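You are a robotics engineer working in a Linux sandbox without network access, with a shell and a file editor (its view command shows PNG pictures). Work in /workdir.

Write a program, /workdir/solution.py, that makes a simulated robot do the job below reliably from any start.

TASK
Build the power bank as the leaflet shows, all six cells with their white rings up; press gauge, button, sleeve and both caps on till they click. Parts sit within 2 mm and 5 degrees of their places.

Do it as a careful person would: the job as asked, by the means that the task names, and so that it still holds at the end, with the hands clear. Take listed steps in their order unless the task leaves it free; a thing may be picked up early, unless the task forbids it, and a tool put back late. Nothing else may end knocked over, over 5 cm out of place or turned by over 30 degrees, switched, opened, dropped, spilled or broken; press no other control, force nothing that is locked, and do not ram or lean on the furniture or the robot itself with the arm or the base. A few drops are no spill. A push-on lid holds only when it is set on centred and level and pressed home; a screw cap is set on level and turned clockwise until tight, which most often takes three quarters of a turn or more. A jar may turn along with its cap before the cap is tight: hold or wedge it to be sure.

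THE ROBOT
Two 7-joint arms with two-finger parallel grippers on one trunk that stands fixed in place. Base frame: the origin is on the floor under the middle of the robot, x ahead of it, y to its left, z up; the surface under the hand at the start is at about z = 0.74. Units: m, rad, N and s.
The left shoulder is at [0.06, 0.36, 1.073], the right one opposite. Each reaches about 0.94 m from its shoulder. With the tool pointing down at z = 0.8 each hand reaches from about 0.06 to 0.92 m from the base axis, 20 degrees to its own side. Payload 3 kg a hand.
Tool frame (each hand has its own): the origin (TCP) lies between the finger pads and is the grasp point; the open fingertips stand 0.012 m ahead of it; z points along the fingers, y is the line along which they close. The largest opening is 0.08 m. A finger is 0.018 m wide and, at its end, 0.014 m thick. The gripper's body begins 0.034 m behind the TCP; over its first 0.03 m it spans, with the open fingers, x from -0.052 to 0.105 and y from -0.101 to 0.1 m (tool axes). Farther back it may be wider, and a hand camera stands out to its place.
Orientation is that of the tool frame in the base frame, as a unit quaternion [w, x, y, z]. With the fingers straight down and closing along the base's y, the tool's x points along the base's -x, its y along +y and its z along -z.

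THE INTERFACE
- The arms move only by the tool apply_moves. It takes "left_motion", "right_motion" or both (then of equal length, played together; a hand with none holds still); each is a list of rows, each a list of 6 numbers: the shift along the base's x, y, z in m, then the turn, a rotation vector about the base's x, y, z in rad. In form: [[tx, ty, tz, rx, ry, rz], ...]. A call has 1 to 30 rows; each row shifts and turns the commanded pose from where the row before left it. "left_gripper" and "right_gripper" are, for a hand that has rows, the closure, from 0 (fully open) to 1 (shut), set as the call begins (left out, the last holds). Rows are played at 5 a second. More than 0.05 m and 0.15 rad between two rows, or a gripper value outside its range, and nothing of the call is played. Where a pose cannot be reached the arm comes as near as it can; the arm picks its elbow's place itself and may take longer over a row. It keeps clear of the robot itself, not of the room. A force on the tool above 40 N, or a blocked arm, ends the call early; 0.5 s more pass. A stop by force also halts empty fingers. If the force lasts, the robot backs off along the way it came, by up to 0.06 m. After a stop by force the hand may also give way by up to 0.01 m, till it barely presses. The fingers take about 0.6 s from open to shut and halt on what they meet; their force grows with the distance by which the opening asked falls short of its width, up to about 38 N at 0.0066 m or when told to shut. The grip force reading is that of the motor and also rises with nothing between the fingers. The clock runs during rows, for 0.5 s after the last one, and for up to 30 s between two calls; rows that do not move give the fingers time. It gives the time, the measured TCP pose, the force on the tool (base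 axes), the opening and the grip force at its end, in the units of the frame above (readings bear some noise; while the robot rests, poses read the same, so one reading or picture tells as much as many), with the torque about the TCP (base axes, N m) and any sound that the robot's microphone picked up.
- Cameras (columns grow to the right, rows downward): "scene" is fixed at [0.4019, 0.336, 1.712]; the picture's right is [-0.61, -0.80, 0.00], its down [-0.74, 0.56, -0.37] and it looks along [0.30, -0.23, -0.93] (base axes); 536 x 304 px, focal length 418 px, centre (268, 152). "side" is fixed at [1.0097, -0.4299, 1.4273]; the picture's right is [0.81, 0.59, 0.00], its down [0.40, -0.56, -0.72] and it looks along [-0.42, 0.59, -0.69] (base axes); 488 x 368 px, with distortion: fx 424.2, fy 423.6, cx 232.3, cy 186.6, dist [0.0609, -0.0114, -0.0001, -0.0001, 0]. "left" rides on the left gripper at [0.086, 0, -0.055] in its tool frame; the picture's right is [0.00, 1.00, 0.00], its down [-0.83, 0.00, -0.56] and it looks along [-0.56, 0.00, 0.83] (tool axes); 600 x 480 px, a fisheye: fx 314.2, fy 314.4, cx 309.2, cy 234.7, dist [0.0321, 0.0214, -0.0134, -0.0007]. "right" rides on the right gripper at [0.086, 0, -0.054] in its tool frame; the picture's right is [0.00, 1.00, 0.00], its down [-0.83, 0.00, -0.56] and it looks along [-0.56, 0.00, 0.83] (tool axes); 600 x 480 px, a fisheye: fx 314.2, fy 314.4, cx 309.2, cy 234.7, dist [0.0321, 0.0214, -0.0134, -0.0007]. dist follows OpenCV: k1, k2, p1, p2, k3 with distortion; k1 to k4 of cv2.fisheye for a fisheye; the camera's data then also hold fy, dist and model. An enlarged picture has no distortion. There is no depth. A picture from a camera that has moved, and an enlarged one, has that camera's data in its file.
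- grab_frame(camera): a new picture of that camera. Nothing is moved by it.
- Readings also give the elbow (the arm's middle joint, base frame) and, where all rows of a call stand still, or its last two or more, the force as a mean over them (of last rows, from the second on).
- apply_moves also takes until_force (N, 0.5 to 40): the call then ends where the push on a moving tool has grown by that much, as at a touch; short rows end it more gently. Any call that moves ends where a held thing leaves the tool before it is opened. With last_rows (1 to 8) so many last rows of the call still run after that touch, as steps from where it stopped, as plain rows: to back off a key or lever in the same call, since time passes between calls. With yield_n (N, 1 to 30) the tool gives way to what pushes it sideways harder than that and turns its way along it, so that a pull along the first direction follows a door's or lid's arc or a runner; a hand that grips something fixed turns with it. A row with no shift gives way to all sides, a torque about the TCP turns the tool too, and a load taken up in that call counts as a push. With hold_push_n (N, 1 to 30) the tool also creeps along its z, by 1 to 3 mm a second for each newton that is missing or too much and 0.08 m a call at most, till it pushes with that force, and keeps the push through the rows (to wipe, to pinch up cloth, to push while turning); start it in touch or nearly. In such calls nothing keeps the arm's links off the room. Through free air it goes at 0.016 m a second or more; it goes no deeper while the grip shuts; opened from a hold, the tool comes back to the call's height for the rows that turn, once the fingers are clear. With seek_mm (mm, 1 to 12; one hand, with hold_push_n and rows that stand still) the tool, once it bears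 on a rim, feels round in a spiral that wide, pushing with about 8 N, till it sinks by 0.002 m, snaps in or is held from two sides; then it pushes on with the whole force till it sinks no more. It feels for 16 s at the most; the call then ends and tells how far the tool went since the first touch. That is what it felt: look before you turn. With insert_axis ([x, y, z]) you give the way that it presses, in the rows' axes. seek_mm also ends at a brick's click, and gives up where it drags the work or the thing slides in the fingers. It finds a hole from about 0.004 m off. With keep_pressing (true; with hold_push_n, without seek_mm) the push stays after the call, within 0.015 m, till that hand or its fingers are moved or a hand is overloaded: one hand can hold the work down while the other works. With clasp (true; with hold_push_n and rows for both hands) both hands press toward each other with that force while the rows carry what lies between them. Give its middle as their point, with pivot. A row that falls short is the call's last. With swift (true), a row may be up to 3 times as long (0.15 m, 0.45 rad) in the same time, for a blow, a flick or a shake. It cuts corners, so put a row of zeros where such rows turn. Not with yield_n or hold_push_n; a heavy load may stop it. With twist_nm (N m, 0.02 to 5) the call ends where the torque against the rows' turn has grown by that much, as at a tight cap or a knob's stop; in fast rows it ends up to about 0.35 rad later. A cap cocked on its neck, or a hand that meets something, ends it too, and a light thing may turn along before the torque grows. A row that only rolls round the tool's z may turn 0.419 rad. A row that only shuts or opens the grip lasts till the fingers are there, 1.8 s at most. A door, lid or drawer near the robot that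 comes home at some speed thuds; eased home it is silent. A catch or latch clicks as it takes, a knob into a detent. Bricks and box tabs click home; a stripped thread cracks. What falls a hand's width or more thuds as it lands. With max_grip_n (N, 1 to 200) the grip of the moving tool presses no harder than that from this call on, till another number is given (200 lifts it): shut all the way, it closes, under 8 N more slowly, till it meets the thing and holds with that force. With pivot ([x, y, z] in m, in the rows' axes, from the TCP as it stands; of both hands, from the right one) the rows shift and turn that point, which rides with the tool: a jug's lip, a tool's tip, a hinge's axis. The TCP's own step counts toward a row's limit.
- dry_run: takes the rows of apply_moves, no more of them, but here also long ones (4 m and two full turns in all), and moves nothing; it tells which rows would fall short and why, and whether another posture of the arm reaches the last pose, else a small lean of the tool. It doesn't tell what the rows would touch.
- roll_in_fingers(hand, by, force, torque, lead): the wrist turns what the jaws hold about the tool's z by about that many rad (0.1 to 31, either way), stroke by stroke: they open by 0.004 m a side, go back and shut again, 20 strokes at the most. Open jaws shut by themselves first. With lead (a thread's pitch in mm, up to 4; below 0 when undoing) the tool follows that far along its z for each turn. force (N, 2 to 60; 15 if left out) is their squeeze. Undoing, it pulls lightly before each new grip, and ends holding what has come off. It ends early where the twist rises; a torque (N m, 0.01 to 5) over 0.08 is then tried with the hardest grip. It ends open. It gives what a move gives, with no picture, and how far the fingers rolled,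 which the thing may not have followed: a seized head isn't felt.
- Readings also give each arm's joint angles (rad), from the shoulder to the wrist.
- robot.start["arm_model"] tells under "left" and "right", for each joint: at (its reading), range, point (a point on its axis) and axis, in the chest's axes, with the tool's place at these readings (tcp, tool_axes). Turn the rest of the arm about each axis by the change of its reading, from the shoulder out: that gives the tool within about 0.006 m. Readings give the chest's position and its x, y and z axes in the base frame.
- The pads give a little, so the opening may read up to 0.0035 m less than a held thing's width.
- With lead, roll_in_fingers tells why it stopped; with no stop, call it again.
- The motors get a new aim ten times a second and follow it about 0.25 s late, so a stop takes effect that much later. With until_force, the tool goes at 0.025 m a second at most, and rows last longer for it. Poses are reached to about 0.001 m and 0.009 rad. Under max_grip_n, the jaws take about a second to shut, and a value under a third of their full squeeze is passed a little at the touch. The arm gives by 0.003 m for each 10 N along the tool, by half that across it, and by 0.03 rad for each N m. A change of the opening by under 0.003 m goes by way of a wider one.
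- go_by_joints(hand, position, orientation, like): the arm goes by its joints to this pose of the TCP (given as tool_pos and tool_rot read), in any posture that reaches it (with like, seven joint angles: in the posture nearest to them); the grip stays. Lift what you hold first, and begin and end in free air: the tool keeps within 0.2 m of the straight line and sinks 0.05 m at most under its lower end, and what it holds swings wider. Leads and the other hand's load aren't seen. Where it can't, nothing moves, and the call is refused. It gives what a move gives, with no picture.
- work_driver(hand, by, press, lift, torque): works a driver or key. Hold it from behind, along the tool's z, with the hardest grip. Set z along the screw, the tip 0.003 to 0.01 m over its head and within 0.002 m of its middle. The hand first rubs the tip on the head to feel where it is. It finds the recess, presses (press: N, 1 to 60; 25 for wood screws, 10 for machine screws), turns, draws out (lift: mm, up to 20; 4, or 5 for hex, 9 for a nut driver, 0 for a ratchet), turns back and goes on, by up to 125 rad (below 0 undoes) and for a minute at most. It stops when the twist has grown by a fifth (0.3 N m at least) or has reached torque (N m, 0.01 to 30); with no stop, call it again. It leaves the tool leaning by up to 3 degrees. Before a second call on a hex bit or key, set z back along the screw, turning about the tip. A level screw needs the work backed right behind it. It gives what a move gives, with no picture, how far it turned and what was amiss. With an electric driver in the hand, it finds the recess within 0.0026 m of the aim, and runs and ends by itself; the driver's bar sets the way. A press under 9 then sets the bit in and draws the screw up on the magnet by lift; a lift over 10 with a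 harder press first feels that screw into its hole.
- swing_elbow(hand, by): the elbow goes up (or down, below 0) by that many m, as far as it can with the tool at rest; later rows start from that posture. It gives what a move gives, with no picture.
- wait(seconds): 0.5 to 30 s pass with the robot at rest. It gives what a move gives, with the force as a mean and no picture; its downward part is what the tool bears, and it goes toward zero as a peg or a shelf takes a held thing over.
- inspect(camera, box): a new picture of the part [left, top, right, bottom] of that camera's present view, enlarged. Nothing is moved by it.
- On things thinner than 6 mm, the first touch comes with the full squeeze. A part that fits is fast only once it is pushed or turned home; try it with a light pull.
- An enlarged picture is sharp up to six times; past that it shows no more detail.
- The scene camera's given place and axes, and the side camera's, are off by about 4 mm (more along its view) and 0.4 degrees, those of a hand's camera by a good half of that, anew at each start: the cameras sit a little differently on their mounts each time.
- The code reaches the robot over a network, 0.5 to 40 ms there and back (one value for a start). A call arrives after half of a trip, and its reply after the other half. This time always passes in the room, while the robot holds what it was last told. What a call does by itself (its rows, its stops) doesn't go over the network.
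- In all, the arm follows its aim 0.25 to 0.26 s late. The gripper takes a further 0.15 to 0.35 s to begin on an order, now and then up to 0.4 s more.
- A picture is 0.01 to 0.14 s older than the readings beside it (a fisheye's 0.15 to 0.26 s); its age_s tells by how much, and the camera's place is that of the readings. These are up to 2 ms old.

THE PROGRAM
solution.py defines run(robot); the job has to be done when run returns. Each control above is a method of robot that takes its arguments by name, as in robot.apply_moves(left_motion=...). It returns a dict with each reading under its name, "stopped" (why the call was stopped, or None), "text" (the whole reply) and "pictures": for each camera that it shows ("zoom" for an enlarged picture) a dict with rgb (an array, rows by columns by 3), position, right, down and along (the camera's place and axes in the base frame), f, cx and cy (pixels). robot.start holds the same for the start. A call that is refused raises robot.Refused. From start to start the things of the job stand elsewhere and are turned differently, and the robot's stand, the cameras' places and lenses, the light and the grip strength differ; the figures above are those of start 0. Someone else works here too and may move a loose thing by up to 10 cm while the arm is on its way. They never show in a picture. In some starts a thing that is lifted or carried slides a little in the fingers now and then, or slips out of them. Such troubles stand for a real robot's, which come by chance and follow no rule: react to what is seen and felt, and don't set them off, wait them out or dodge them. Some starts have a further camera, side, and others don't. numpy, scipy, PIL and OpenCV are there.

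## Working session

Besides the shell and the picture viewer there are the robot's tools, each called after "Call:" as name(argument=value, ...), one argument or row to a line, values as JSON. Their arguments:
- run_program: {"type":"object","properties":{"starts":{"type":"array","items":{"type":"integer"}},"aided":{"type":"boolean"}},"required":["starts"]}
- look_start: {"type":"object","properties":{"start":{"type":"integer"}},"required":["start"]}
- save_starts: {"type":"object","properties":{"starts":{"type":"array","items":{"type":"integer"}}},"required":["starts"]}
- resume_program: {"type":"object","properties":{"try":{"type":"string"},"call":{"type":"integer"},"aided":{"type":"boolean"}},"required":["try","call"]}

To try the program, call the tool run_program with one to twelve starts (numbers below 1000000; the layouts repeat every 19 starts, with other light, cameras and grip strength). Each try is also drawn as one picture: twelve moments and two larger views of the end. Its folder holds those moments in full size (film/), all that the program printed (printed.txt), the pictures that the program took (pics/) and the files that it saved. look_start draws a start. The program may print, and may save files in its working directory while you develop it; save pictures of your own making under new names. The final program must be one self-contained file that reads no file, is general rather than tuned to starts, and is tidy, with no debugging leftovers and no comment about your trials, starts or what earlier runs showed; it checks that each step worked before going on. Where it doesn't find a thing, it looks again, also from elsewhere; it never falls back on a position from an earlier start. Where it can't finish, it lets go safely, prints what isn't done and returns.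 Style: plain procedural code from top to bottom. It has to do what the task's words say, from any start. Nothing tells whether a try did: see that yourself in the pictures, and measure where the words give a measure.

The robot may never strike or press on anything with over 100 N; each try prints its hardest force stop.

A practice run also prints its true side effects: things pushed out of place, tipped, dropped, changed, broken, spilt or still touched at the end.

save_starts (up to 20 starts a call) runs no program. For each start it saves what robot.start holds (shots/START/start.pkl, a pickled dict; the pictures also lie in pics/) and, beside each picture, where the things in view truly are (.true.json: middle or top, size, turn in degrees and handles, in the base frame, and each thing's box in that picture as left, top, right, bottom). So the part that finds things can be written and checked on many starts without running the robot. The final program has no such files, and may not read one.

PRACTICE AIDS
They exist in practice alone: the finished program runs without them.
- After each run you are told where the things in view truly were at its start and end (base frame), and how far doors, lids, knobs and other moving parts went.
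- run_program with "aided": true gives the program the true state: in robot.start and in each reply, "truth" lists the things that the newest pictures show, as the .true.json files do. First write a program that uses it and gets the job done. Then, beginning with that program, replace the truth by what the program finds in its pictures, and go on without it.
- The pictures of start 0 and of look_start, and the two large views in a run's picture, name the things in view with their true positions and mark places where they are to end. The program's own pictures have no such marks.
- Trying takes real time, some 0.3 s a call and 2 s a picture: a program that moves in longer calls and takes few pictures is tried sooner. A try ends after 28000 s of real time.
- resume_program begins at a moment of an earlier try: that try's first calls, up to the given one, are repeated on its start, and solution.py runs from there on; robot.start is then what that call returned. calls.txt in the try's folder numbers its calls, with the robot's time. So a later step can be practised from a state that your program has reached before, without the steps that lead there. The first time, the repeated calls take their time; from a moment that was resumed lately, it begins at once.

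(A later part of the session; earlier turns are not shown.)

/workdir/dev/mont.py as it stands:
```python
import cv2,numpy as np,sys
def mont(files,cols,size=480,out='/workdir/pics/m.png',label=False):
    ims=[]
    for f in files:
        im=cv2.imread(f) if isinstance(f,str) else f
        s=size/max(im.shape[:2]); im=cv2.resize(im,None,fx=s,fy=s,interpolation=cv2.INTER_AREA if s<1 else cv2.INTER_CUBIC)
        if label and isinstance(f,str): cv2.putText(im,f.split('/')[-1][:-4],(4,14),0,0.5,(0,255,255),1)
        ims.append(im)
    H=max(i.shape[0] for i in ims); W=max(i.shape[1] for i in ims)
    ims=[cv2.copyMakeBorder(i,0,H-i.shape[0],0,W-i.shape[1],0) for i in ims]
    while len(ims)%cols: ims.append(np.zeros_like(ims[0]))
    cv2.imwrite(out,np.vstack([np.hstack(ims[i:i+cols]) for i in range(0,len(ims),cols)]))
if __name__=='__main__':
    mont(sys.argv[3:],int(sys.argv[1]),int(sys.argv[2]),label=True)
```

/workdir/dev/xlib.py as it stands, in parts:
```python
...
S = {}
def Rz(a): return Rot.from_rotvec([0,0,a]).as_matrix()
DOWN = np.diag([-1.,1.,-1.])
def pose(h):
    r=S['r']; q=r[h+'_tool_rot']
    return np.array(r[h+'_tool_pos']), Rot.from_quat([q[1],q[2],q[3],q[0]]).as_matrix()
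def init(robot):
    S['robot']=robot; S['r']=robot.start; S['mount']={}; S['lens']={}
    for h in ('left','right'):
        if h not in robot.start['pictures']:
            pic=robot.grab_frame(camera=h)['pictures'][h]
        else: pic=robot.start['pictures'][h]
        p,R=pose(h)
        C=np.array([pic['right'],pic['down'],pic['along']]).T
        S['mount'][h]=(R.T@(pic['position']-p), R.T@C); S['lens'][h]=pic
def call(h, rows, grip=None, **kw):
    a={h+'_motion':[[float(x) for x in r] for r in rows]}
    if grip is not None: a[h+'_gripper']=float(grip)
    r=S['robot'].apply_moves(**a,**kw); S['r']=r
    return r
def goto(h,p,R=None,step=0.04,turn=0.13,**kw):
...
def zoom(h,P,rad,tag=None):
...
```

View /workdir/pics/m.png

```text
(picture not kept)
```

```bash
cd /workdir; cat > dev/meas.py <<'EOF'
import numpy as np, cv2, json, glob
from scipy.spatial.transform import Rotation as Rot
from scipy.optimize import least_squares
def load(f):
    m=json.load(open(f[:-4]+'.json')); im=cv2.imread(f)[:,:,::-1]
    C=np.array([m['right'],m['down'],m['along']]).T; U,_,V=np.linalg.svd(C)
    return dict(rgb=im,pos=np.array(m['position']),C=U@V,f=m['f'],cx=m['cx'],cy=m['cy'],hand=m.get('hand'),name=f,meta=m)
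def cam(v,cal):
    if cal is None: return v['pos'],v['C']
    return v['pos']+v['C']@cal[:3]*1e-3, v['C']@Rot.from_rotvec(cal[3:6]*1e-3).as_matrix()
def proj(v,P,cal=None):
    p,C=cam(v,cal); q=(P-p)@C
    return np.stack([v['cx']+v['f']*q[...,0]/q[...,2], v['cy']+v['f']*q[...,1]/q[...,2]],-1)
def outline(cx,cy,w,l,r,n):
    """n=(per x side, per y side, per corner)"""
    pts=[];nor=[]
    for k,(sx,sy) in enumerate([(1,1),(-1,1),(-1,-1),(1,-1)]):
        a=(k+(np.arange(n[2])+.5)/n[2])*np.pi/2; d=np.c_[np.cos(a),np.sin(a)]
        pts.append([sx*(w/2-r),sy*(l/2-r)]+r*d); nor.append(d)
    for s in (1,-1):
        t=((np.arange(n[0])+.5)/max(n[0],1)-.5)*(w-2*r); pts.append(np.c_[t,0*t+s*l/2]); nor.append(np.c_[0*t,0*t+s])
        t=((np.arange(n[1])+.5)/max(n[1],1)-.5)*(l-2*r); pts.append(np.c_[0*t+s*w/2,t]); nor.append(np.c_[0*t+s,0*t])
    return np.vstack(pts)+[cx,cy],np.vstack(nor)
def inside(prs,P):
    o=np.zeros(P.shape[:-1],bool)
    for cx,cy,w,l,r,z0,z1,kind,e in prs:
        if kind==0: continue
        qx=np.abs(P[...,0]-cx)-(w/2-r); qy=np.abs(P[...,1]-cy)-(l/2-r)
        m=(np.hypot(np.maximum(qx,0),np.maximum(qy,0))<=max(r,1e-6))&(P[...,2]>=z0-(1e-3 if kind<0 else 0))&(P[...,2]<=z1+(1e-3 if kind<0 else 0))
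        o=o|m if kind>0 else o&~m
    return o
def counts(prs,sp=0.8):
    return [(int(max(0,w-2*r)/sp),int(max(0,l-2*r)/sp),int(max(1,r*1.57/sp))) for cx,cy,w,l,r,*_ in prs]
def edges(prs,cn):
    P=[];T=[];O=[];I=[]
    for i,((cx,cy,w,l,r,z0,z1,kind,e),n) in enumerate(zip(prs,cn)):
        p,d=outline(cx,cy,w,l,r,n)
        for c,z,s in (('t',z1,1),('b',z0,-1 if kind<0 else 0.5)):
            if c in e:
                P.append(np.c_[p,0*p[:,0]+z]); T.append(np.c_[-d[:,1],d[:,0],0*d[:,0]]); O.append(np.c_[d*kind,0*d[:,0]+s]); I+= [f'{i}{c}']*len(p)
    return np.vstack(P),np.vstack(T),np.vstack(O),np.array(I)
STEPS=0.15*1.25**np.arange(30)
def fit(files,model,par,free,pose0,cal=None,freecal=False,sched=(25,15,8,5,3,3),show=True,fixtilt=False):
    V=[load(f) for f in files]; par=dict(par); cn=counts(model(par))
    for v in V: v['g']=cv2.GaussianBlur(np.sqrt(v['rgb'].astype(np.float32)+4),(0,0),1.0)
    cal=np.zeros(6) if cal is None else np.array(cal,float)
    x=np.r_[pose0,cal,[par[k] for k in free]].astype(float); x0=x.copy()
    def un(x):
        q=dict(par); q.update(zip(free,x[12:])); R=Rot.from_rotvec([x[3]*1e-3,x[4]*1e-3,0]).as_matrix()@Rot.from_rotvec([0,0,np.radians(x[5])]).as_matrix()
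        return q,R,x[:3]*1e-3,x[6:12]
    for rad in sched:
        q,R,t,c=un(x); prs=model(q); P,T,O,I=edges(prs,cn); obs=[]
        for v in V:
            e=(cam(v,c)[0]-t)@R*1e3; d=e-P; d/=np.linalg.norm(d,axis=1)[:,None]
            vis=~inside(prs,(P+0.08*O)[:,None]+STEPS[None,:,None]*d[:,None]).any(1)
            W=P@R.T*1e-3+t; u=proj(v,W,c); tt=proj(v,W+T@R.T*1e-4,c)-u; n=np.c_[-tt[:,1],tt[:,0]]; n/=np.linalg.norm(n,axis=1)[:,None]
            s=np.arange(-rad-1,rad+1.1,0.5); g=(u[:,None]+s[None,:,None]*n[:,None]).astype(np.float32)
            pr=cv2.remap(v['g'],g[...,0],g[...,1],cv2.INTER_LINEAR,borderMode=cv2.BORDER_REPLICATE)
            m=np.linalg.norm(pr[:,2:]-pr[:,:-2],axis=2); s=s[1:-1]
            pk=(m[:,1:-1]>=m[:,2:])&(m[:,1:-1]>m[:,:-2]); sc=pk*m[:,1:-1]*np.exp(-.5*(s[1:-1]/(0.6*rad))**2)
            k=sc.argmax(1)+1; i=np.arange(len(k)); a,b,cc=m[i,k-1],m[i,k],m[i,k+1]
            off=s[k]+0.5*0.5*(a-cc)/np.minimum(a-2*b+cc,-1e-6)
            ok=vis&(sc.max(1)>0.08); obs.append((ok,(u+off[:,None]*n)[ok],n[ok],np.sqrt(np.minimum(b[ok]/0.5,1)),u,vis))
        def res(x,pri=True):
            q,R,t,c=un(x); W=edges(model(q),cn)[0]@R.T*1e-3+t
            r=[((proj(v,W[o[0]],c)-o[1])*o[2]).sum(1)*o[3] for v,o in zip(V,obs)]
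            if not pri: return r
            return np.concatenate(r+[(x[6:12]-x0[6:12])*(0.05 if freecal else 300),(x[12:]-x0[12:])*0.3,(x[3:5]-x0[3:5])*(300 if fixtilt else 0.01)])
        x=least_squares(res,x,loss='soft_l1' if rad>5 else 'cauchy',f_scale=max(0.7,rad/6),x_scale='jac',max_nfev=15).x
    q,R,t,c=un(x); r=res(x,False)
    print('pose',np.round(x[:6],2),'cal',np.round(c,2) if freecal else '','med',[round(float(np.median(np.abs(a))),2) for a in r]); print({k:round(float(q[k]),2) for k in free})
    out=[]
    for v,o in zip(V,obs):
        im=np.ascontiguousarray((255*(v['rgb'][:,:,::-1]/255.)**0.6).astype(np.uint8))
        for p in o[4][o[5]]: cv2.circle(im,(int(p[0]*16),int(p[1]*16)),8,(0,255,0),-1,cv2.LINE_AA,4)
        out.append(im)
    return x,out
EOF
cat > dev/m1.py <<'EOF'
import sys; sys.path.insert(0,'/workdir/dev')
from meas import *; from mont import mont
D='/workdir/runs/003_start2/'
F=lambda n: sorted(glob.glob(D+n+'_?.png'))
G=lambda p,d,z0,z1,k,e:[(sx*p['px'],sy*p['py'],d,d,d/2,z0,z1,k,e) for sx in(1,-1) for sy in(-1,0,1)]
green=lambda p:[(0,0,p['w'],p['l'],p['r'],0,1.6,1,'t')]+G(p,p['d'],0,1.6+p['h'],0,'t')
x,o1=fit(F('green'),green,dict(w=44,l=65,r=1.5,d=10,px=10.5,py=21,h=0.1),['w','l','r','d','px','py','h'],[785,255,754,0,0,-90],freecal=True)
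cal=x[6:12]
grey=lambda p:[(0,0,p['w'],p['l'],p['r'],0,p['h'],1,'tb')]+G(p,p['d'],2,p['h'],-1,'t')
x,o2=fit(F('grey'),grey,dict(w=44,l=65,r=1.5,d=19,px=10.5,py=21,h=11.5),['w','l','r','d','px','py','h'],[785,332,745,0,0,-90],cal,freecal=True)
red=lambda p:[(0,0,p['w'],p['l'],p['r'],0,p['h'],1,'tb')]+G(p,p['d'],2,p['h'],-1,'t')
x,o3=fit(F('red'),red,dict(w=44,l=65,r=1.5,d=11,px=10.5,py=21,h=10),['w','l','r','d','px','py','h'],[771,420,745,0,0,-137],cal,freecal=True)
yel=lambda p:[(0,0,p['w'],p['l'],p['r'],0,1.2,1,'t')]+[(s*p['px'],0,p['sw'],p['sl'],0.5,0,1.2,0,'t') for s in(1,-1)]+[(0,s*p['hy'],p['d'],p['d'],p['d']/2,0,1.2,-1,'t') for s in(1,-1)]
x,o4=fit(F('yellow'),yel,dict(w=43,l=64,r=1.5,d=3.5,px=10.5,sw=8,sl=54,hy=10.5),['w','l','r','d','px','sw','sl','hy'],[635,45,754,0,0,-90],cal,freecal=True)
EOF
time python3 dev/m1.py
```

```text
pose [785.28 253.99 761.42  -2.73   1.18 -90.03] cal [-1.02  8.39 -6.49  6.81  0.86 -0.22] med [0.2, 0.51, 0.28, 0.22]
{'w': 43.98, 'l': 65.11, 'r': 2.28, 'd': 10.08, 'px': 10.52, 'py': 21.05, 'h': 0.8}
pose [ 785.41  331.05  772.37 -103.15  -69.3   -90.48] cal [  7.63   5.11 -21.35 -61.1  -40.73 -21.92] med [0.41, 0.62, 0.75, 0.47]
{'w': 43.78, 'l': 64.79, 'r': 1.9, 'd': 18.58, 'px': 10.46, 'py': 20.85, 'h': 7.84}
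pose [ 770.31  419.94  706.24   41.74   19.6  -137.02] cal [-11.73 -20.05  31.23   7.51  51.43  39.83] med [0.27, 0.32, 0.73, 0.43]
{'w': 47.06, 'l': 68.82, 'r': 2.63, 'd': 12.41, 'px': 11.14, 'py': 22.17, 'h': -0.03}
pose [ 639.25   50.   1471.67   -6.51   -1.74  -91.43] cal [   5.33  410.37 -581.64    3.7   -14.19   18.88] med [0.19, 0.23, 0.27, 0.32]
{'w': 41.24, 'l': 61.54, 'r': 2.16, 'd': 3.67, 'px': 10.09, 'sw': 7.75, 'sl': 51.91, 'hy': 10.08}
real	0m31.677s
user	0m50.838s
sys	0m0.626s
```

```bash
cd /workdir; export OMP_NUM_THREADS=1 OPENBLAS_NUM_THREADS=1; sed -i 's/(0.05 if freecal else 300)/(0.5 if freecal else 300)/; s/(x\[3:5\]-x0\[3:5\])\*(300 if fixtilt else 0.01)\]/(x[2:5]-x0[2:5])*(300 if fixtilt else 0.01)]/; s/^import numpy/import os; os.environ["OPENBLAS_NUM_THREADS"]="1"\nimport numpy/' dev/meas.py; sed -i 's/freecal=True)/freecal=True,fixtilt=True)/' dev/m1.py
cat >> dev/m1.py <<'EOF'
foot=lambda p:[(0,0,p['w'],p['l'],p['r'],0,p['h0'],1,'tb'),(0,0,p['w1'],p['l1'],p['r1'],p['h0'],p['h'],1,'t'),(0,0,p['w2'],p['l2'],p['r2'],p['hf'],p['h'],-1,'t')]
pf=dict(w=52,l=73,r=5,h0=4,w1=48.6,l1=69.6,r1=3.5,h=10,w2=45,l2=66,r2=1.5,hf=2)
x,o5=fit(F('foot'),foot,pf,[k for k in pf if k!='hf'],[779,150,740,0,0,-85],cal,fixtilt=True,sched=(8,5,4,3,3))
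mont(o1+o2+o3+o5,4,480)
EOF
time python3 dev/m1.py
```

```text
pose [785.27 253.99 754.    -0.     0.   -90.03] cal [-1.11  3.91 -0.3   5.56  1.36  0.15] med [0.18, 0.46, 0.28, 0.24]
{'w': 43.94, 'l': 65.07, 'r': 2.27, 'd': 10.08, 'px': 10.52, 'py': 21.04, 'h': 0.76}
pose [785.32 330.97 745.    -0.    -0.   -90.1 ] cal [-1.07  2.53  0.51 -0.45  0.94  1.27] med [0.11, 0.19, 0.26, 0.14]
{'w': 44.06, 'l': 65.11, 'r': 2.17, 'd': 18.74, 'px': 10.5, 'py': 21.0, 'h': 12.02}
pose [ 771.35  419.09  745.      0.      0.   -136.52] cal [-1.06  3.17  1.15  4.65  1.4   0.19] med [0.32, 0.36, 0.35, 0.32]
{'w': 43.99, 'l': 64.93, 'r': 2.17, 'd': 11.75, 'px': 10.46, 'py': 20.95, 'h': 9.29}
pose [635.37  43.67 754.    -0.    -0.   -89.99] cal [-2.42  2.34  1.21  0.    5.35  1.17] med [0.12, 0.25, 0.39, 0.36]
{'w': 42.87, 'l': 63.87, 'r': 2.21, 'd': 3.82, 'px': 10.49, 'sw': 8.07, 'sl': 53.91, 'hy': 10.48}
pose [779.92 150.3  741.73   0.     0.   -85.29] cal  med [0.47, 0.61, 0.28, 0.66]
{'w': 50.06, 'l': 73.44, 'r': 2.77, 'h0': 0.01, 'w1': 48.97, 'l1': 69.12, 'r1': 6.0, 'h': 8.94, 'w2': 45.98, 'l2': 65.85, 'r2': 1.49}
real	0m24.309s
user	0m23.937s
sys	0m0.368s
```

```bash
cd /workdir; python3 -c "
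import sys; sys.path.insert(0,'dev')
from mont import *
D='runs/003_start2/'
def e(n,b,g=1):
    im=cv2.imread(D+n+'.png')[b[1]:b[3],b[0]:b[2]].astype(float)
    return np.clip(255*(im*g/255)**0.7,0,255).astype(np.uint8)
mont([e('foot_1',(100,50,500,450),3),e('foot_3',(50,30,560,540),3),e('foot_2',(50,50,560,560),3),e('blue_1',(100,100,520,400)),e('blue_3',(80,50,520,490)),e('button_2',(230,220,420,420))],3,620)
"
```

```text
(no output)
```

View /workdir/pics/m.png

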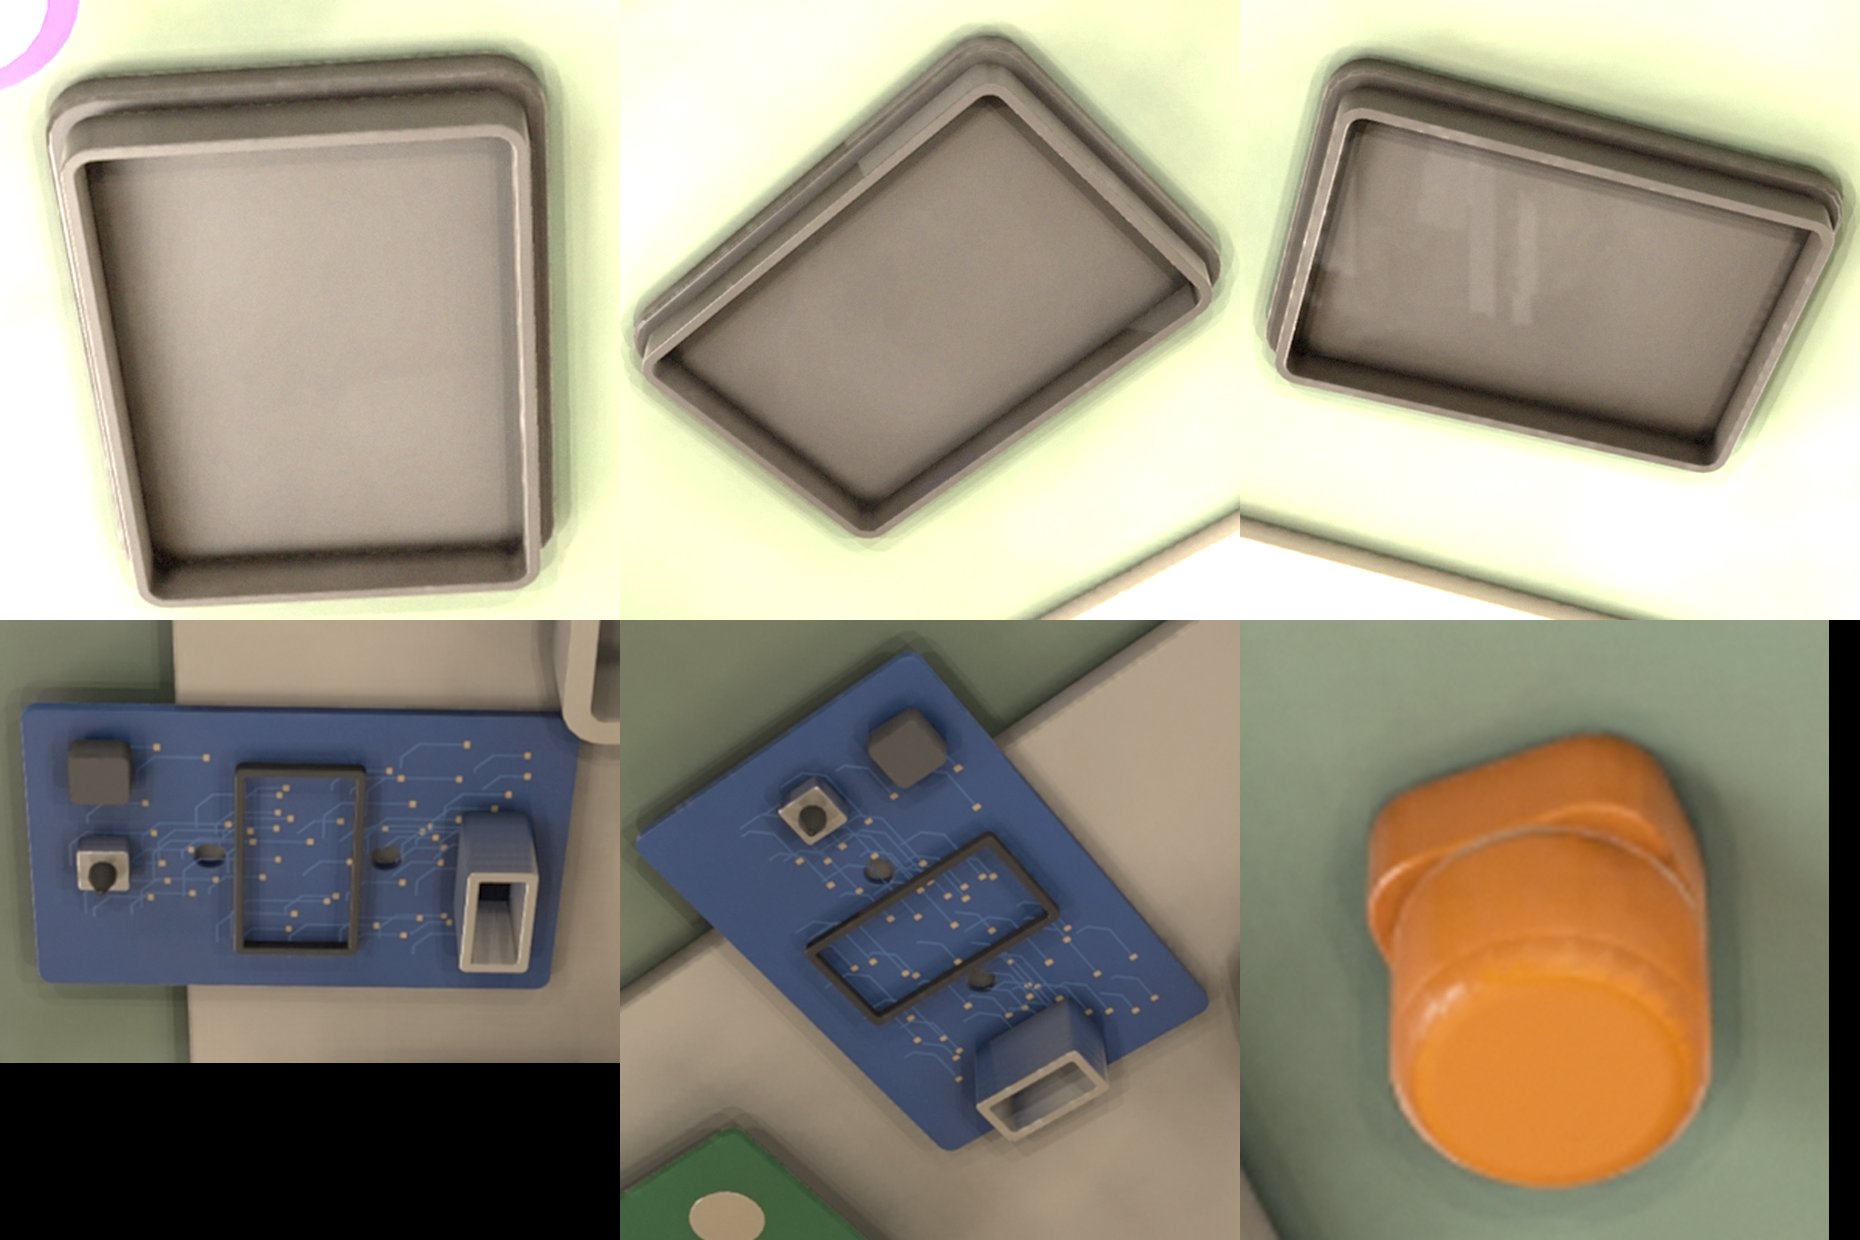

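```bash
cd /workdir; sed -i 's/np.sqrt(v\[.rgb.\].astype(np.float32)+4)/4*np.log(v["rgb"].astype(np.float32)+12)/' dev/meas.py
cat > dev/m2.py <<'EOF'
import sys; sys.path.insert(0,'/workdir/dev')
from meas import *; from mont import mont
D='/workdir/runs/003_start2/'
F=lambda n: sorted(glob.glob(D+n+'_?.png'))
cal=[-1.07,2.53,0.51,-0.45,0.94,1.27]
def two(n,model,p,pose,cal,fix=(),s1=(20,12,8),s2=(8,5,4,3),**k):
    print(n)
    x,o=fit(F(n),model,p,[],pose,cal,fixtilt=True,sched=s1,**k)
    x,o=fit(F(n),model,p,[a for a in p if a not in fix],x[:6],x[6:12],fixtilt=True,sched=s2,**k)
    return x,o
foot=lambda p:[(0,0,p['w'],p['l'],p['r'],0,p['h0'],1,'b'),(0,0,p['w1'],p['l1'],p['r1'],p['h0'],p['h'],1,'t'),(0,0,p['w2'],p['l2'],p['r2'],p['hf'],p['h'],-1,'t')]
pf=dict(w=52,l=73,r=5,h0=4,w1=48.2,l1=69.2,r1=3.5,h=10,w2=45,l2=66,r2=1.5,hf=2)
x,o1=two('foot',foot,pf,[779.3,149,740,0,0,-85],cal,('hf','h0'),s1=(6,4),s2=(4,3,3))
blue=lambda p:[(0,0,p['w'],p['l'],2.2,0,1.6,1,'t')]+[(0,s*10.5,p['d'],p['d'],p['d']/2,0,1.6,-1,'t') for s in(1,-1)]+[
 (0,p['fy'],p['fw'],p['fl'],1,1.6,p['fh'],1,'t'),(0,p['fy'],p['gw'],p['gl'],.3,1.6,p['fh'],-1,'t'),
 (0,p['uy'],p['uw'],p['ul'],.5,1.6,p['uh'],1,'t'),(0,p['uy'],p['vw'],p['vl'],.2,3,p['uh'],-1,'t'),
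 (0,p['sy'],p['sw'],p['sw'],.5,1.6,p['sh'],1,'t'),(0,p['sy'],p['td'],p['td'],p['td']/2,p['sh'],p['th'],1,'t'),(p['cx'],p['cy'],p['cw'],p['cw'],1,1.6,p['ch'],1,'t')]
pb=dict(w=43,l=64,d=3.8,fy=0,fw=29,fl=15,fh=4,gw=26.6,gl=12.6,uy=22,uw=15,ul=7.6,uh=13,vw=12.6,vl=5.2,sy=-22,sw=6,sh=4.5,td=3,th=7.5,cx=-14,cy=-23,cw=7,ch=4)
x,o2=two('blue',blue,pb,[717.3,228,745,0,0,-1],cal,s2=(12,8,5,4,3))
dust=lambda p:[(0,0,12,4.6,.5,0,p['h0'],1,''),(0,0,p['w'],p['l'],p['r'],p['h0'],p['h1'],1,'t'),(0,0,p['hw'],p['hl'],p['hr'],p['h1'],p['h'],1,'t')]
x,o3=two('dust',dust,dict(w=18,l=12,r=2.5,h0=7,h1=9,hw=11,hl=4.5,hr=1,h=17),[612,138,740,0,0,81],cal,('h0',),s1=(40,25,15,8),s2=(15,10,6,4,3))
top=lambda p:[(0,0,p['w'],p['l'],p['r'],3,p['h'],1,'t'),(0,p['by'],p['d'],p['d'],p['d']/2,0,p['h'],-1,'t'),(0,p['gy'],p['gw'],p['gl'],1,0,p['h'],-1,'t'),(0,p['uy'],p['uw'],p['ul'],1,0,p['h'],-1,'t')]
x,o4=two('topcap',top,dict(w=52,l=73,r=5,h=7,by=-22,d=11,gy=0,gw=27,gl=13,uy=22,uw=16,ul=9),[704,-201,740,0,0,-78],None,('h',),freecal=True)
cr=x[6:12]
sl=lambda p:[(0,0,p['w'],p['l'],p['r'],0,p['h'],1,'tb'),(0,0,p['w2'],p['l2'],p['r2'],0,p['h'],-1,'t')]
x,o5=two('sleeve',sl,dict(w=52,l=73,r=5,h=80,w2=48.8,l2=69.8,r2=3.4),[734,-15,745,0,0,-32],cr,s1=(10,6,4),s2=(4,3,3))
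ga=lambda p:[(0,0,p['w'],p['l'],.6,0,p['h'],1,'tb'),(0,0,p['w2'],p['l2'],.2,0,p['h'],0,'t')]+[(k*p['px'],0,p['a'],p['b'],.3,0,p['h'],0,'t') for k in(-1.5,-.5,.5,1.5)]
x,o6=two('gauge',ga,dict(w=26,l=12,h=10,w2=24.8,l2=10.8,px=5.2,a=3.6,b=5),[838,-106,745,0,0,170],cr,s1=(20,12,6,4),s2=(4,3,3))
bu=lambda p:[(0,0,p['w'],p['w'],p['r'],0,p['h0'],1,'b'),(0,0,p['d'],p['d'],p['d']/2,p['h0'],p['h1'],1,'t')]
x,o7=two('button',bu,dict(w=9.6,r=2,h0=4,d=9.8,h1=10),[566,-16,740,0,0,91],cr,('h0',),s1=(30,20,12,6,4),s2=(6,4,3,3))
cr2=lambda o:[i[150:450,150:450] for i in o]
mont([o1[1],o1[2],o2[1],o2[2]]+cr2([o3[1],o3[2],o6[1],o7[2]])+[o4[1],o4[2],o5[1],o5[2]],4,450)
EOF
time python3 dev/m2.py
```

```text
foot
pose [779.56 148.89 740.    -0.     0.   -85.24] cal  med [1.84, 0.72, 0.5, 0.6]
{}
pose [779.64 148.9  740.    -0.     0.   -85.29] cal  med [1.16, 0.56, 0.25, 0.32]
{'w': 52.32, 'l': 73.19, 'r': 5.94, 'w1': 47.9, 'l1': 68.96, 'r1': 4.05, 'h': 9.53, 'w2': 44.69, 'l2': 65.69, 'r2': 2.28}
blue
pose [717.31 228.04 745.    -0.    -0.    -1.25] cal  med [1.03, 1.2, 1.38, 1.23]
{}
pose [717.23 227.95 745.    -0.    -0.    -1.27] cal  med [0.47, 0.37, 0.26, 0.42]
{'w': 43.17, 'l': 64.19, 'd': 3.72, 'fy': -0.26, 'fw': 29.19, 'fl': 14.08, 'fh': 1.91, 'gw': 26.94, 'gl': 14.08, 'uy': 23.15, 'uw': 15.48, 'ul': 8.01, 'uh': 12.78, 'vw': 12.69, 'vl': 5.4, 'sy': -22.85, 'sw': 6.13, 'sh': 4.79, 'td': 3.51, 'th': 5.48, 'cx': -14.08, 'cy': -22.85, 'cw': 6.96, 'ch': 5.26}
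dust
pose [612.7  137.09 740.01   0.     0.    81.08] cal  med [3.14, 4.16, 2.86, 3.21]
{}
pose [612.63 137.39 740.01   0.     0.    80.38] cal  med [0.41, 0.39, 0.27, 0.47]
{'w': 18.89, 'l': 12.58, 'r': 2.73, 'h1': 9.08, 'hw': 11.88, 'hl': 3.96, 'hr': 1.35, 'h': 17.76}
topcap
pose [ 703.17 -200.5   740.      0.     -0.    -78.89] cal [ -7.6  -12.56   2.16 -46.12  32.44  16.08] med [2.06, 2.98, 1.98, 2.71]
{}
pose [ 703.34 -200.7   740.      0.     -0.    -78.49] cal [ -4.55  -7.5    0.62 -21.62  15.81   5.3 ] med [0.33, 0.39, 0.31, 0.81]
{'w': 52.05, 'l': 74.46, 'r': 6.15, 'by': -22.72, 'd': 10.94, 'gy': 0.31, 'gw': 26.85, 'gl': 13.69, 'uy': 22.29, 'uw': 15.42, 'ul': 7.21}
sleeve
pose [734.23 -15.58 745.12   0.     0.   -31.76] cal  med [0.97, 0.81, 1.53, 0.46]
{}
pose [734.3  -15.75 745.12   0.     0.   -31.7 ] cal  med [0.5, 0.67, 0.49, 0.31]
{'w': 52.39, 'l': 73.38, 'r': 6.25, 'h': 80.02, 'w2': 48.75, 'l2': 69.86, 'r2': 3.76}
gauge
pose [ 838.18 -105.92  713.25    0.      0.    170.38] cal  med [0.72, 1.15, 0.96, 0.68]
{}
pose [ 838.2  -105.88  713.25    0.      0.    170.53] cal  med [0.44, 0.93, 0.38, 0.55]
{'w': 25.91, 'l': 11.84, 'h': 10.2, 'w2': 24.87, 'l2': 11.03, 'px': 5.38, 'a': 3.65, 'b': 5.11}
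button
pose [565.66 -15.62 740.    -0.    -0.    88.02] cal  med [1.12, 0.71, 1.36, 0.92]
{}
pose [565.64 -15.73 740.    -0.    -0.    89.19] cal  med [0.5, 0.66, 0.58, 0.88]
{'w': 9.72, 'r': 2.87, 'd': 9.81, 'h1': 10.12}
real	0m32.933s
user	0m32.231s
sys	0m0.503s
```

View /workdir/pics/m.png

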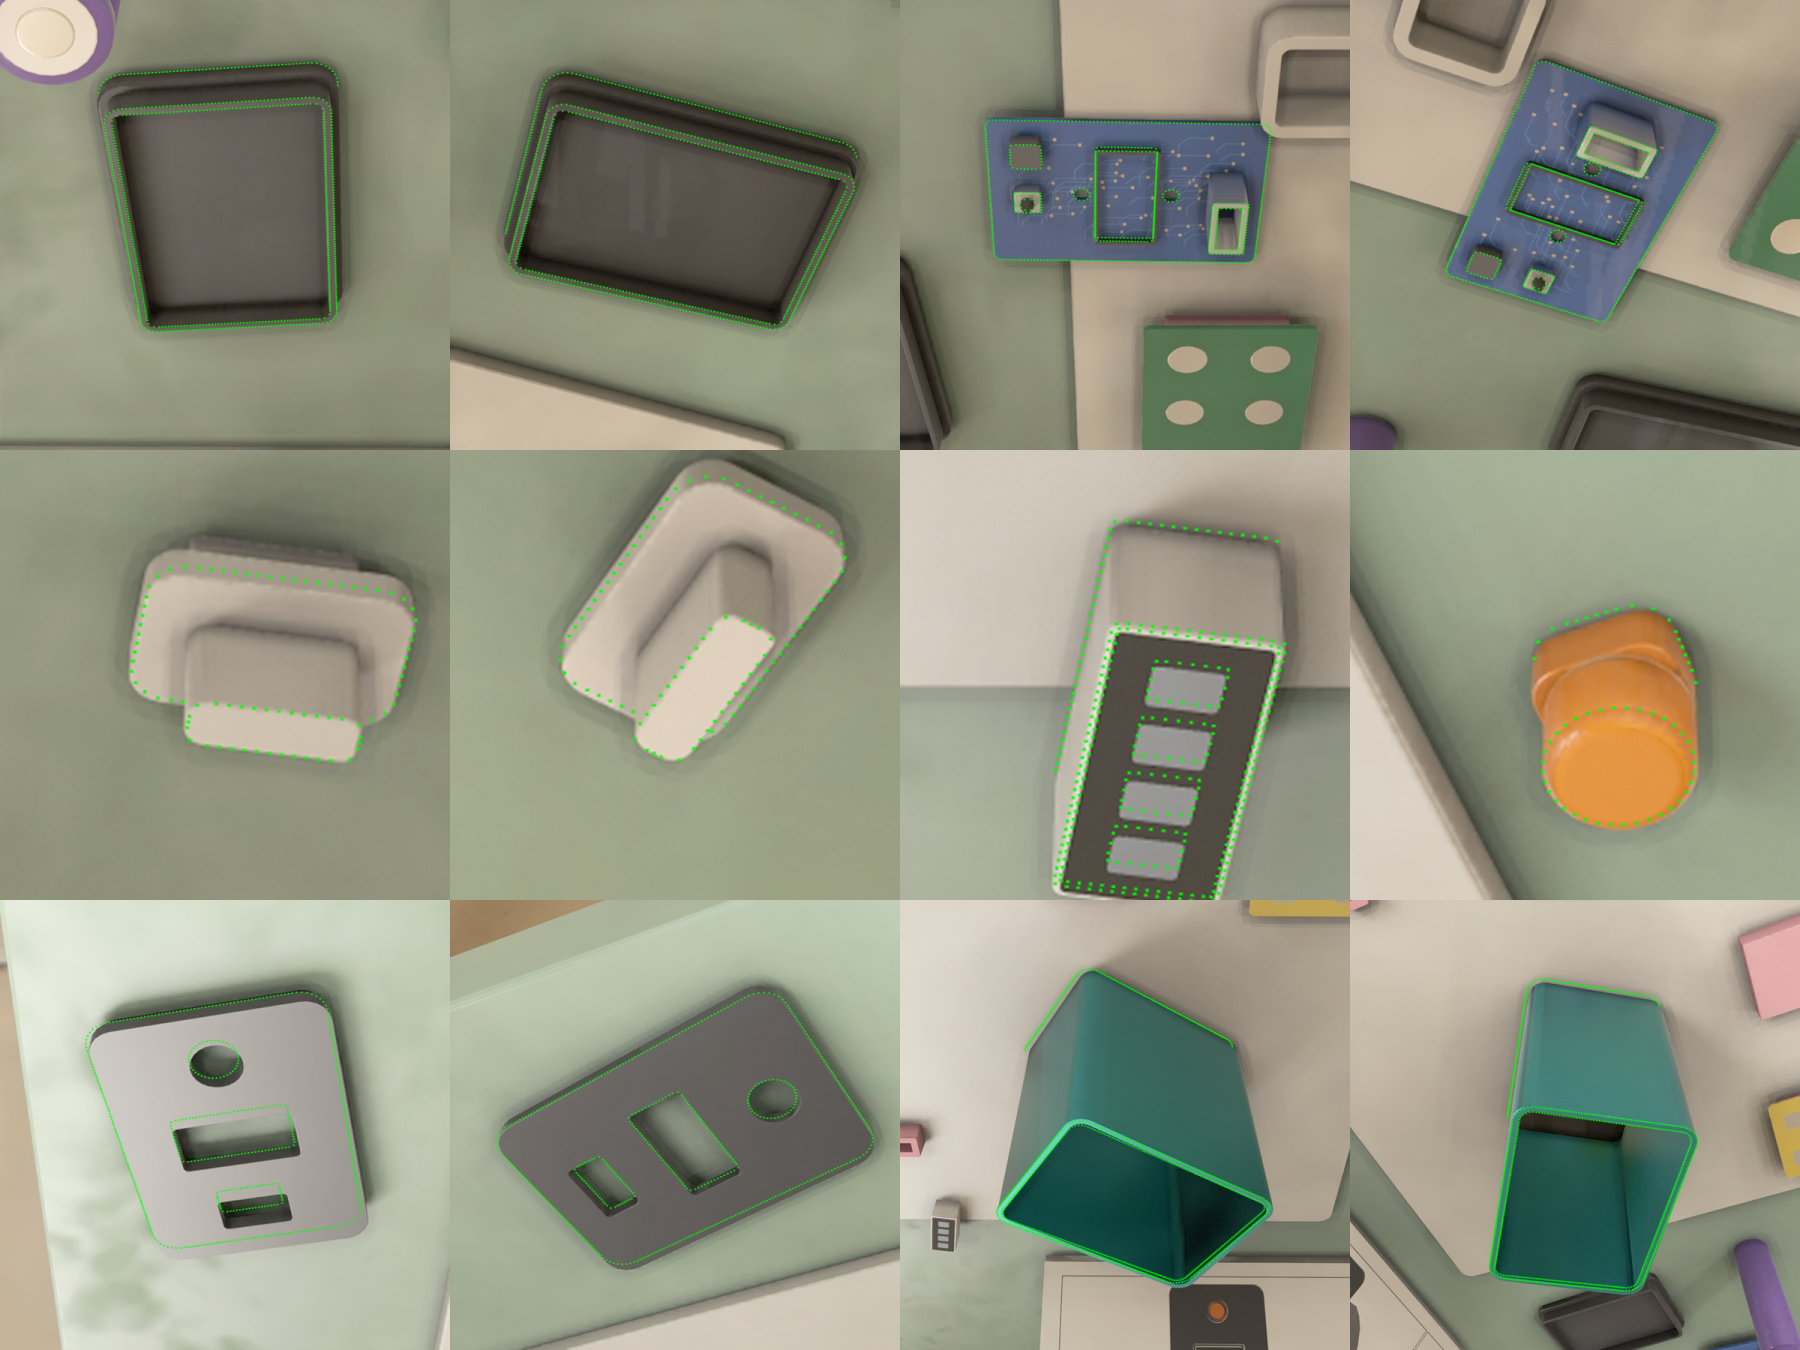

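```bash
cd /workdir; cat > dev/e2.py <<'EOF'
def err(h,p,R):
    q,Q=pose(h); return np.r_[(q-p)*1e3, Rot.from_matrix(Q@R.T).as_rotvec()*1e3].round(1)
def run(robot):
    np.set_printoptions(suppress=True,linewidth=200)
    init(robot); h='left'; rng=np.random.default_rng(0); Z=[0]*6
    goto('right',[0.45,-0.3,1.0],DOWN)
    for mode in ('plain','dither','slow'):
      for k in range(2):
        p=np.array([0.68,0.1,0.9])+rng.normal(size=3)*0.01; R=Rz(rng.normal()*0.5)@DOWN
        goto(h,p+[0,0,0.03],R); goto(h,p,R); print(mode,err(h,p,R))
        call(h,[Z]*2); print('   rest',err(h,p,R))
        for it in range(5):
            e=-err(h,p,R)*1e-3
            if mode=='plain': rows=[e,Z]
            if mode=='dither':
                a=np.array([0.002,0.002,0.002,0,0,0.01]); rows=[e+a,-1.6*a,0.9*a,-0.3*a,Z]
            if mode=='slow':
                a=np.array([0,0,0.003,0,0,0]); rows=[e+a]+[-a/3]*3+[Z]
            call(h,rows); print('   ',err(h,p,R))
    p,R=pose(h)
    for k in range(6):
        call(h,[[0,0,-0.002,0,0,0]]*2); p=p-[0,0,0.004]; print('desc',err(h,p,R))
    for k in range(3):
        r=call(h,[[0,0,-0.001,0,0,0]]*4,until_force=3); p=p-[0,0,0.004]; print('desc uf',err(h,p,R),r['time'],r['left_contact_force'])
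    for k in range(8):
        call(h,[[0.0003,0,0,0,0,0]]); p=p+[0.0003,0,0]; print('x',err(h,p,R))
    for k in range(8):
        call(h,[[0,0.0003,0,0,0,0]]); p=p+[0,0.0003,0]; print('y',err(h,p,R))
    for g in (0.25,0.5,0.75,0.9,0.7,1.0,0.5):
        r=call(h,[Z],grip=g); print(g,r['left_finger_gap'],r['left_finger_force'],r['time'])
    goto(h,[0.62,0.12,1.0],DOWN); call(h,[Z]*2)
    zoom(h,pose(h)[0],0.045,'own_0')
    Rr=Rz(np.pi/2)@Rot.from_rotvec([0,-0.97,0]).as_matrix()@DOWN
    for k,(az,g) in enumerate([(0,0.5),(np.pi/2,0.5),(np.pi/2,1.0),(np.pi/4,0.0)]):
        goto(h,[0.62,0.12,1.0],Rz(az)@DOWN,grip=g); call(h,[Z]*2)
        Rr=Rz(np.pi/2)@Rot.from_rotvec([0,-1.45,0]).as_matrix()@DOWN
        if k==0: goto('right',[0.62,-0.3,1.05],Rr); goto('right',np.array([0.62,-0.2,1.01])-Rr@S['mount']['right'][0],Rr); call('right',[Z]*2); print(pose('right'))
        zoom('right',pose(h)[0]+[0,0,0.04],0.15,f'hand_{k}'); zoom('right',pose(h)[0]+[0,0,0.012],0.055,f'fing_{k}')
        zoom(h,pose(h)[0],0.045,f'own_{k}')
EOF
cat dev/xlib.py dev/e2.py > solution.py
```

```text
(no output)
```

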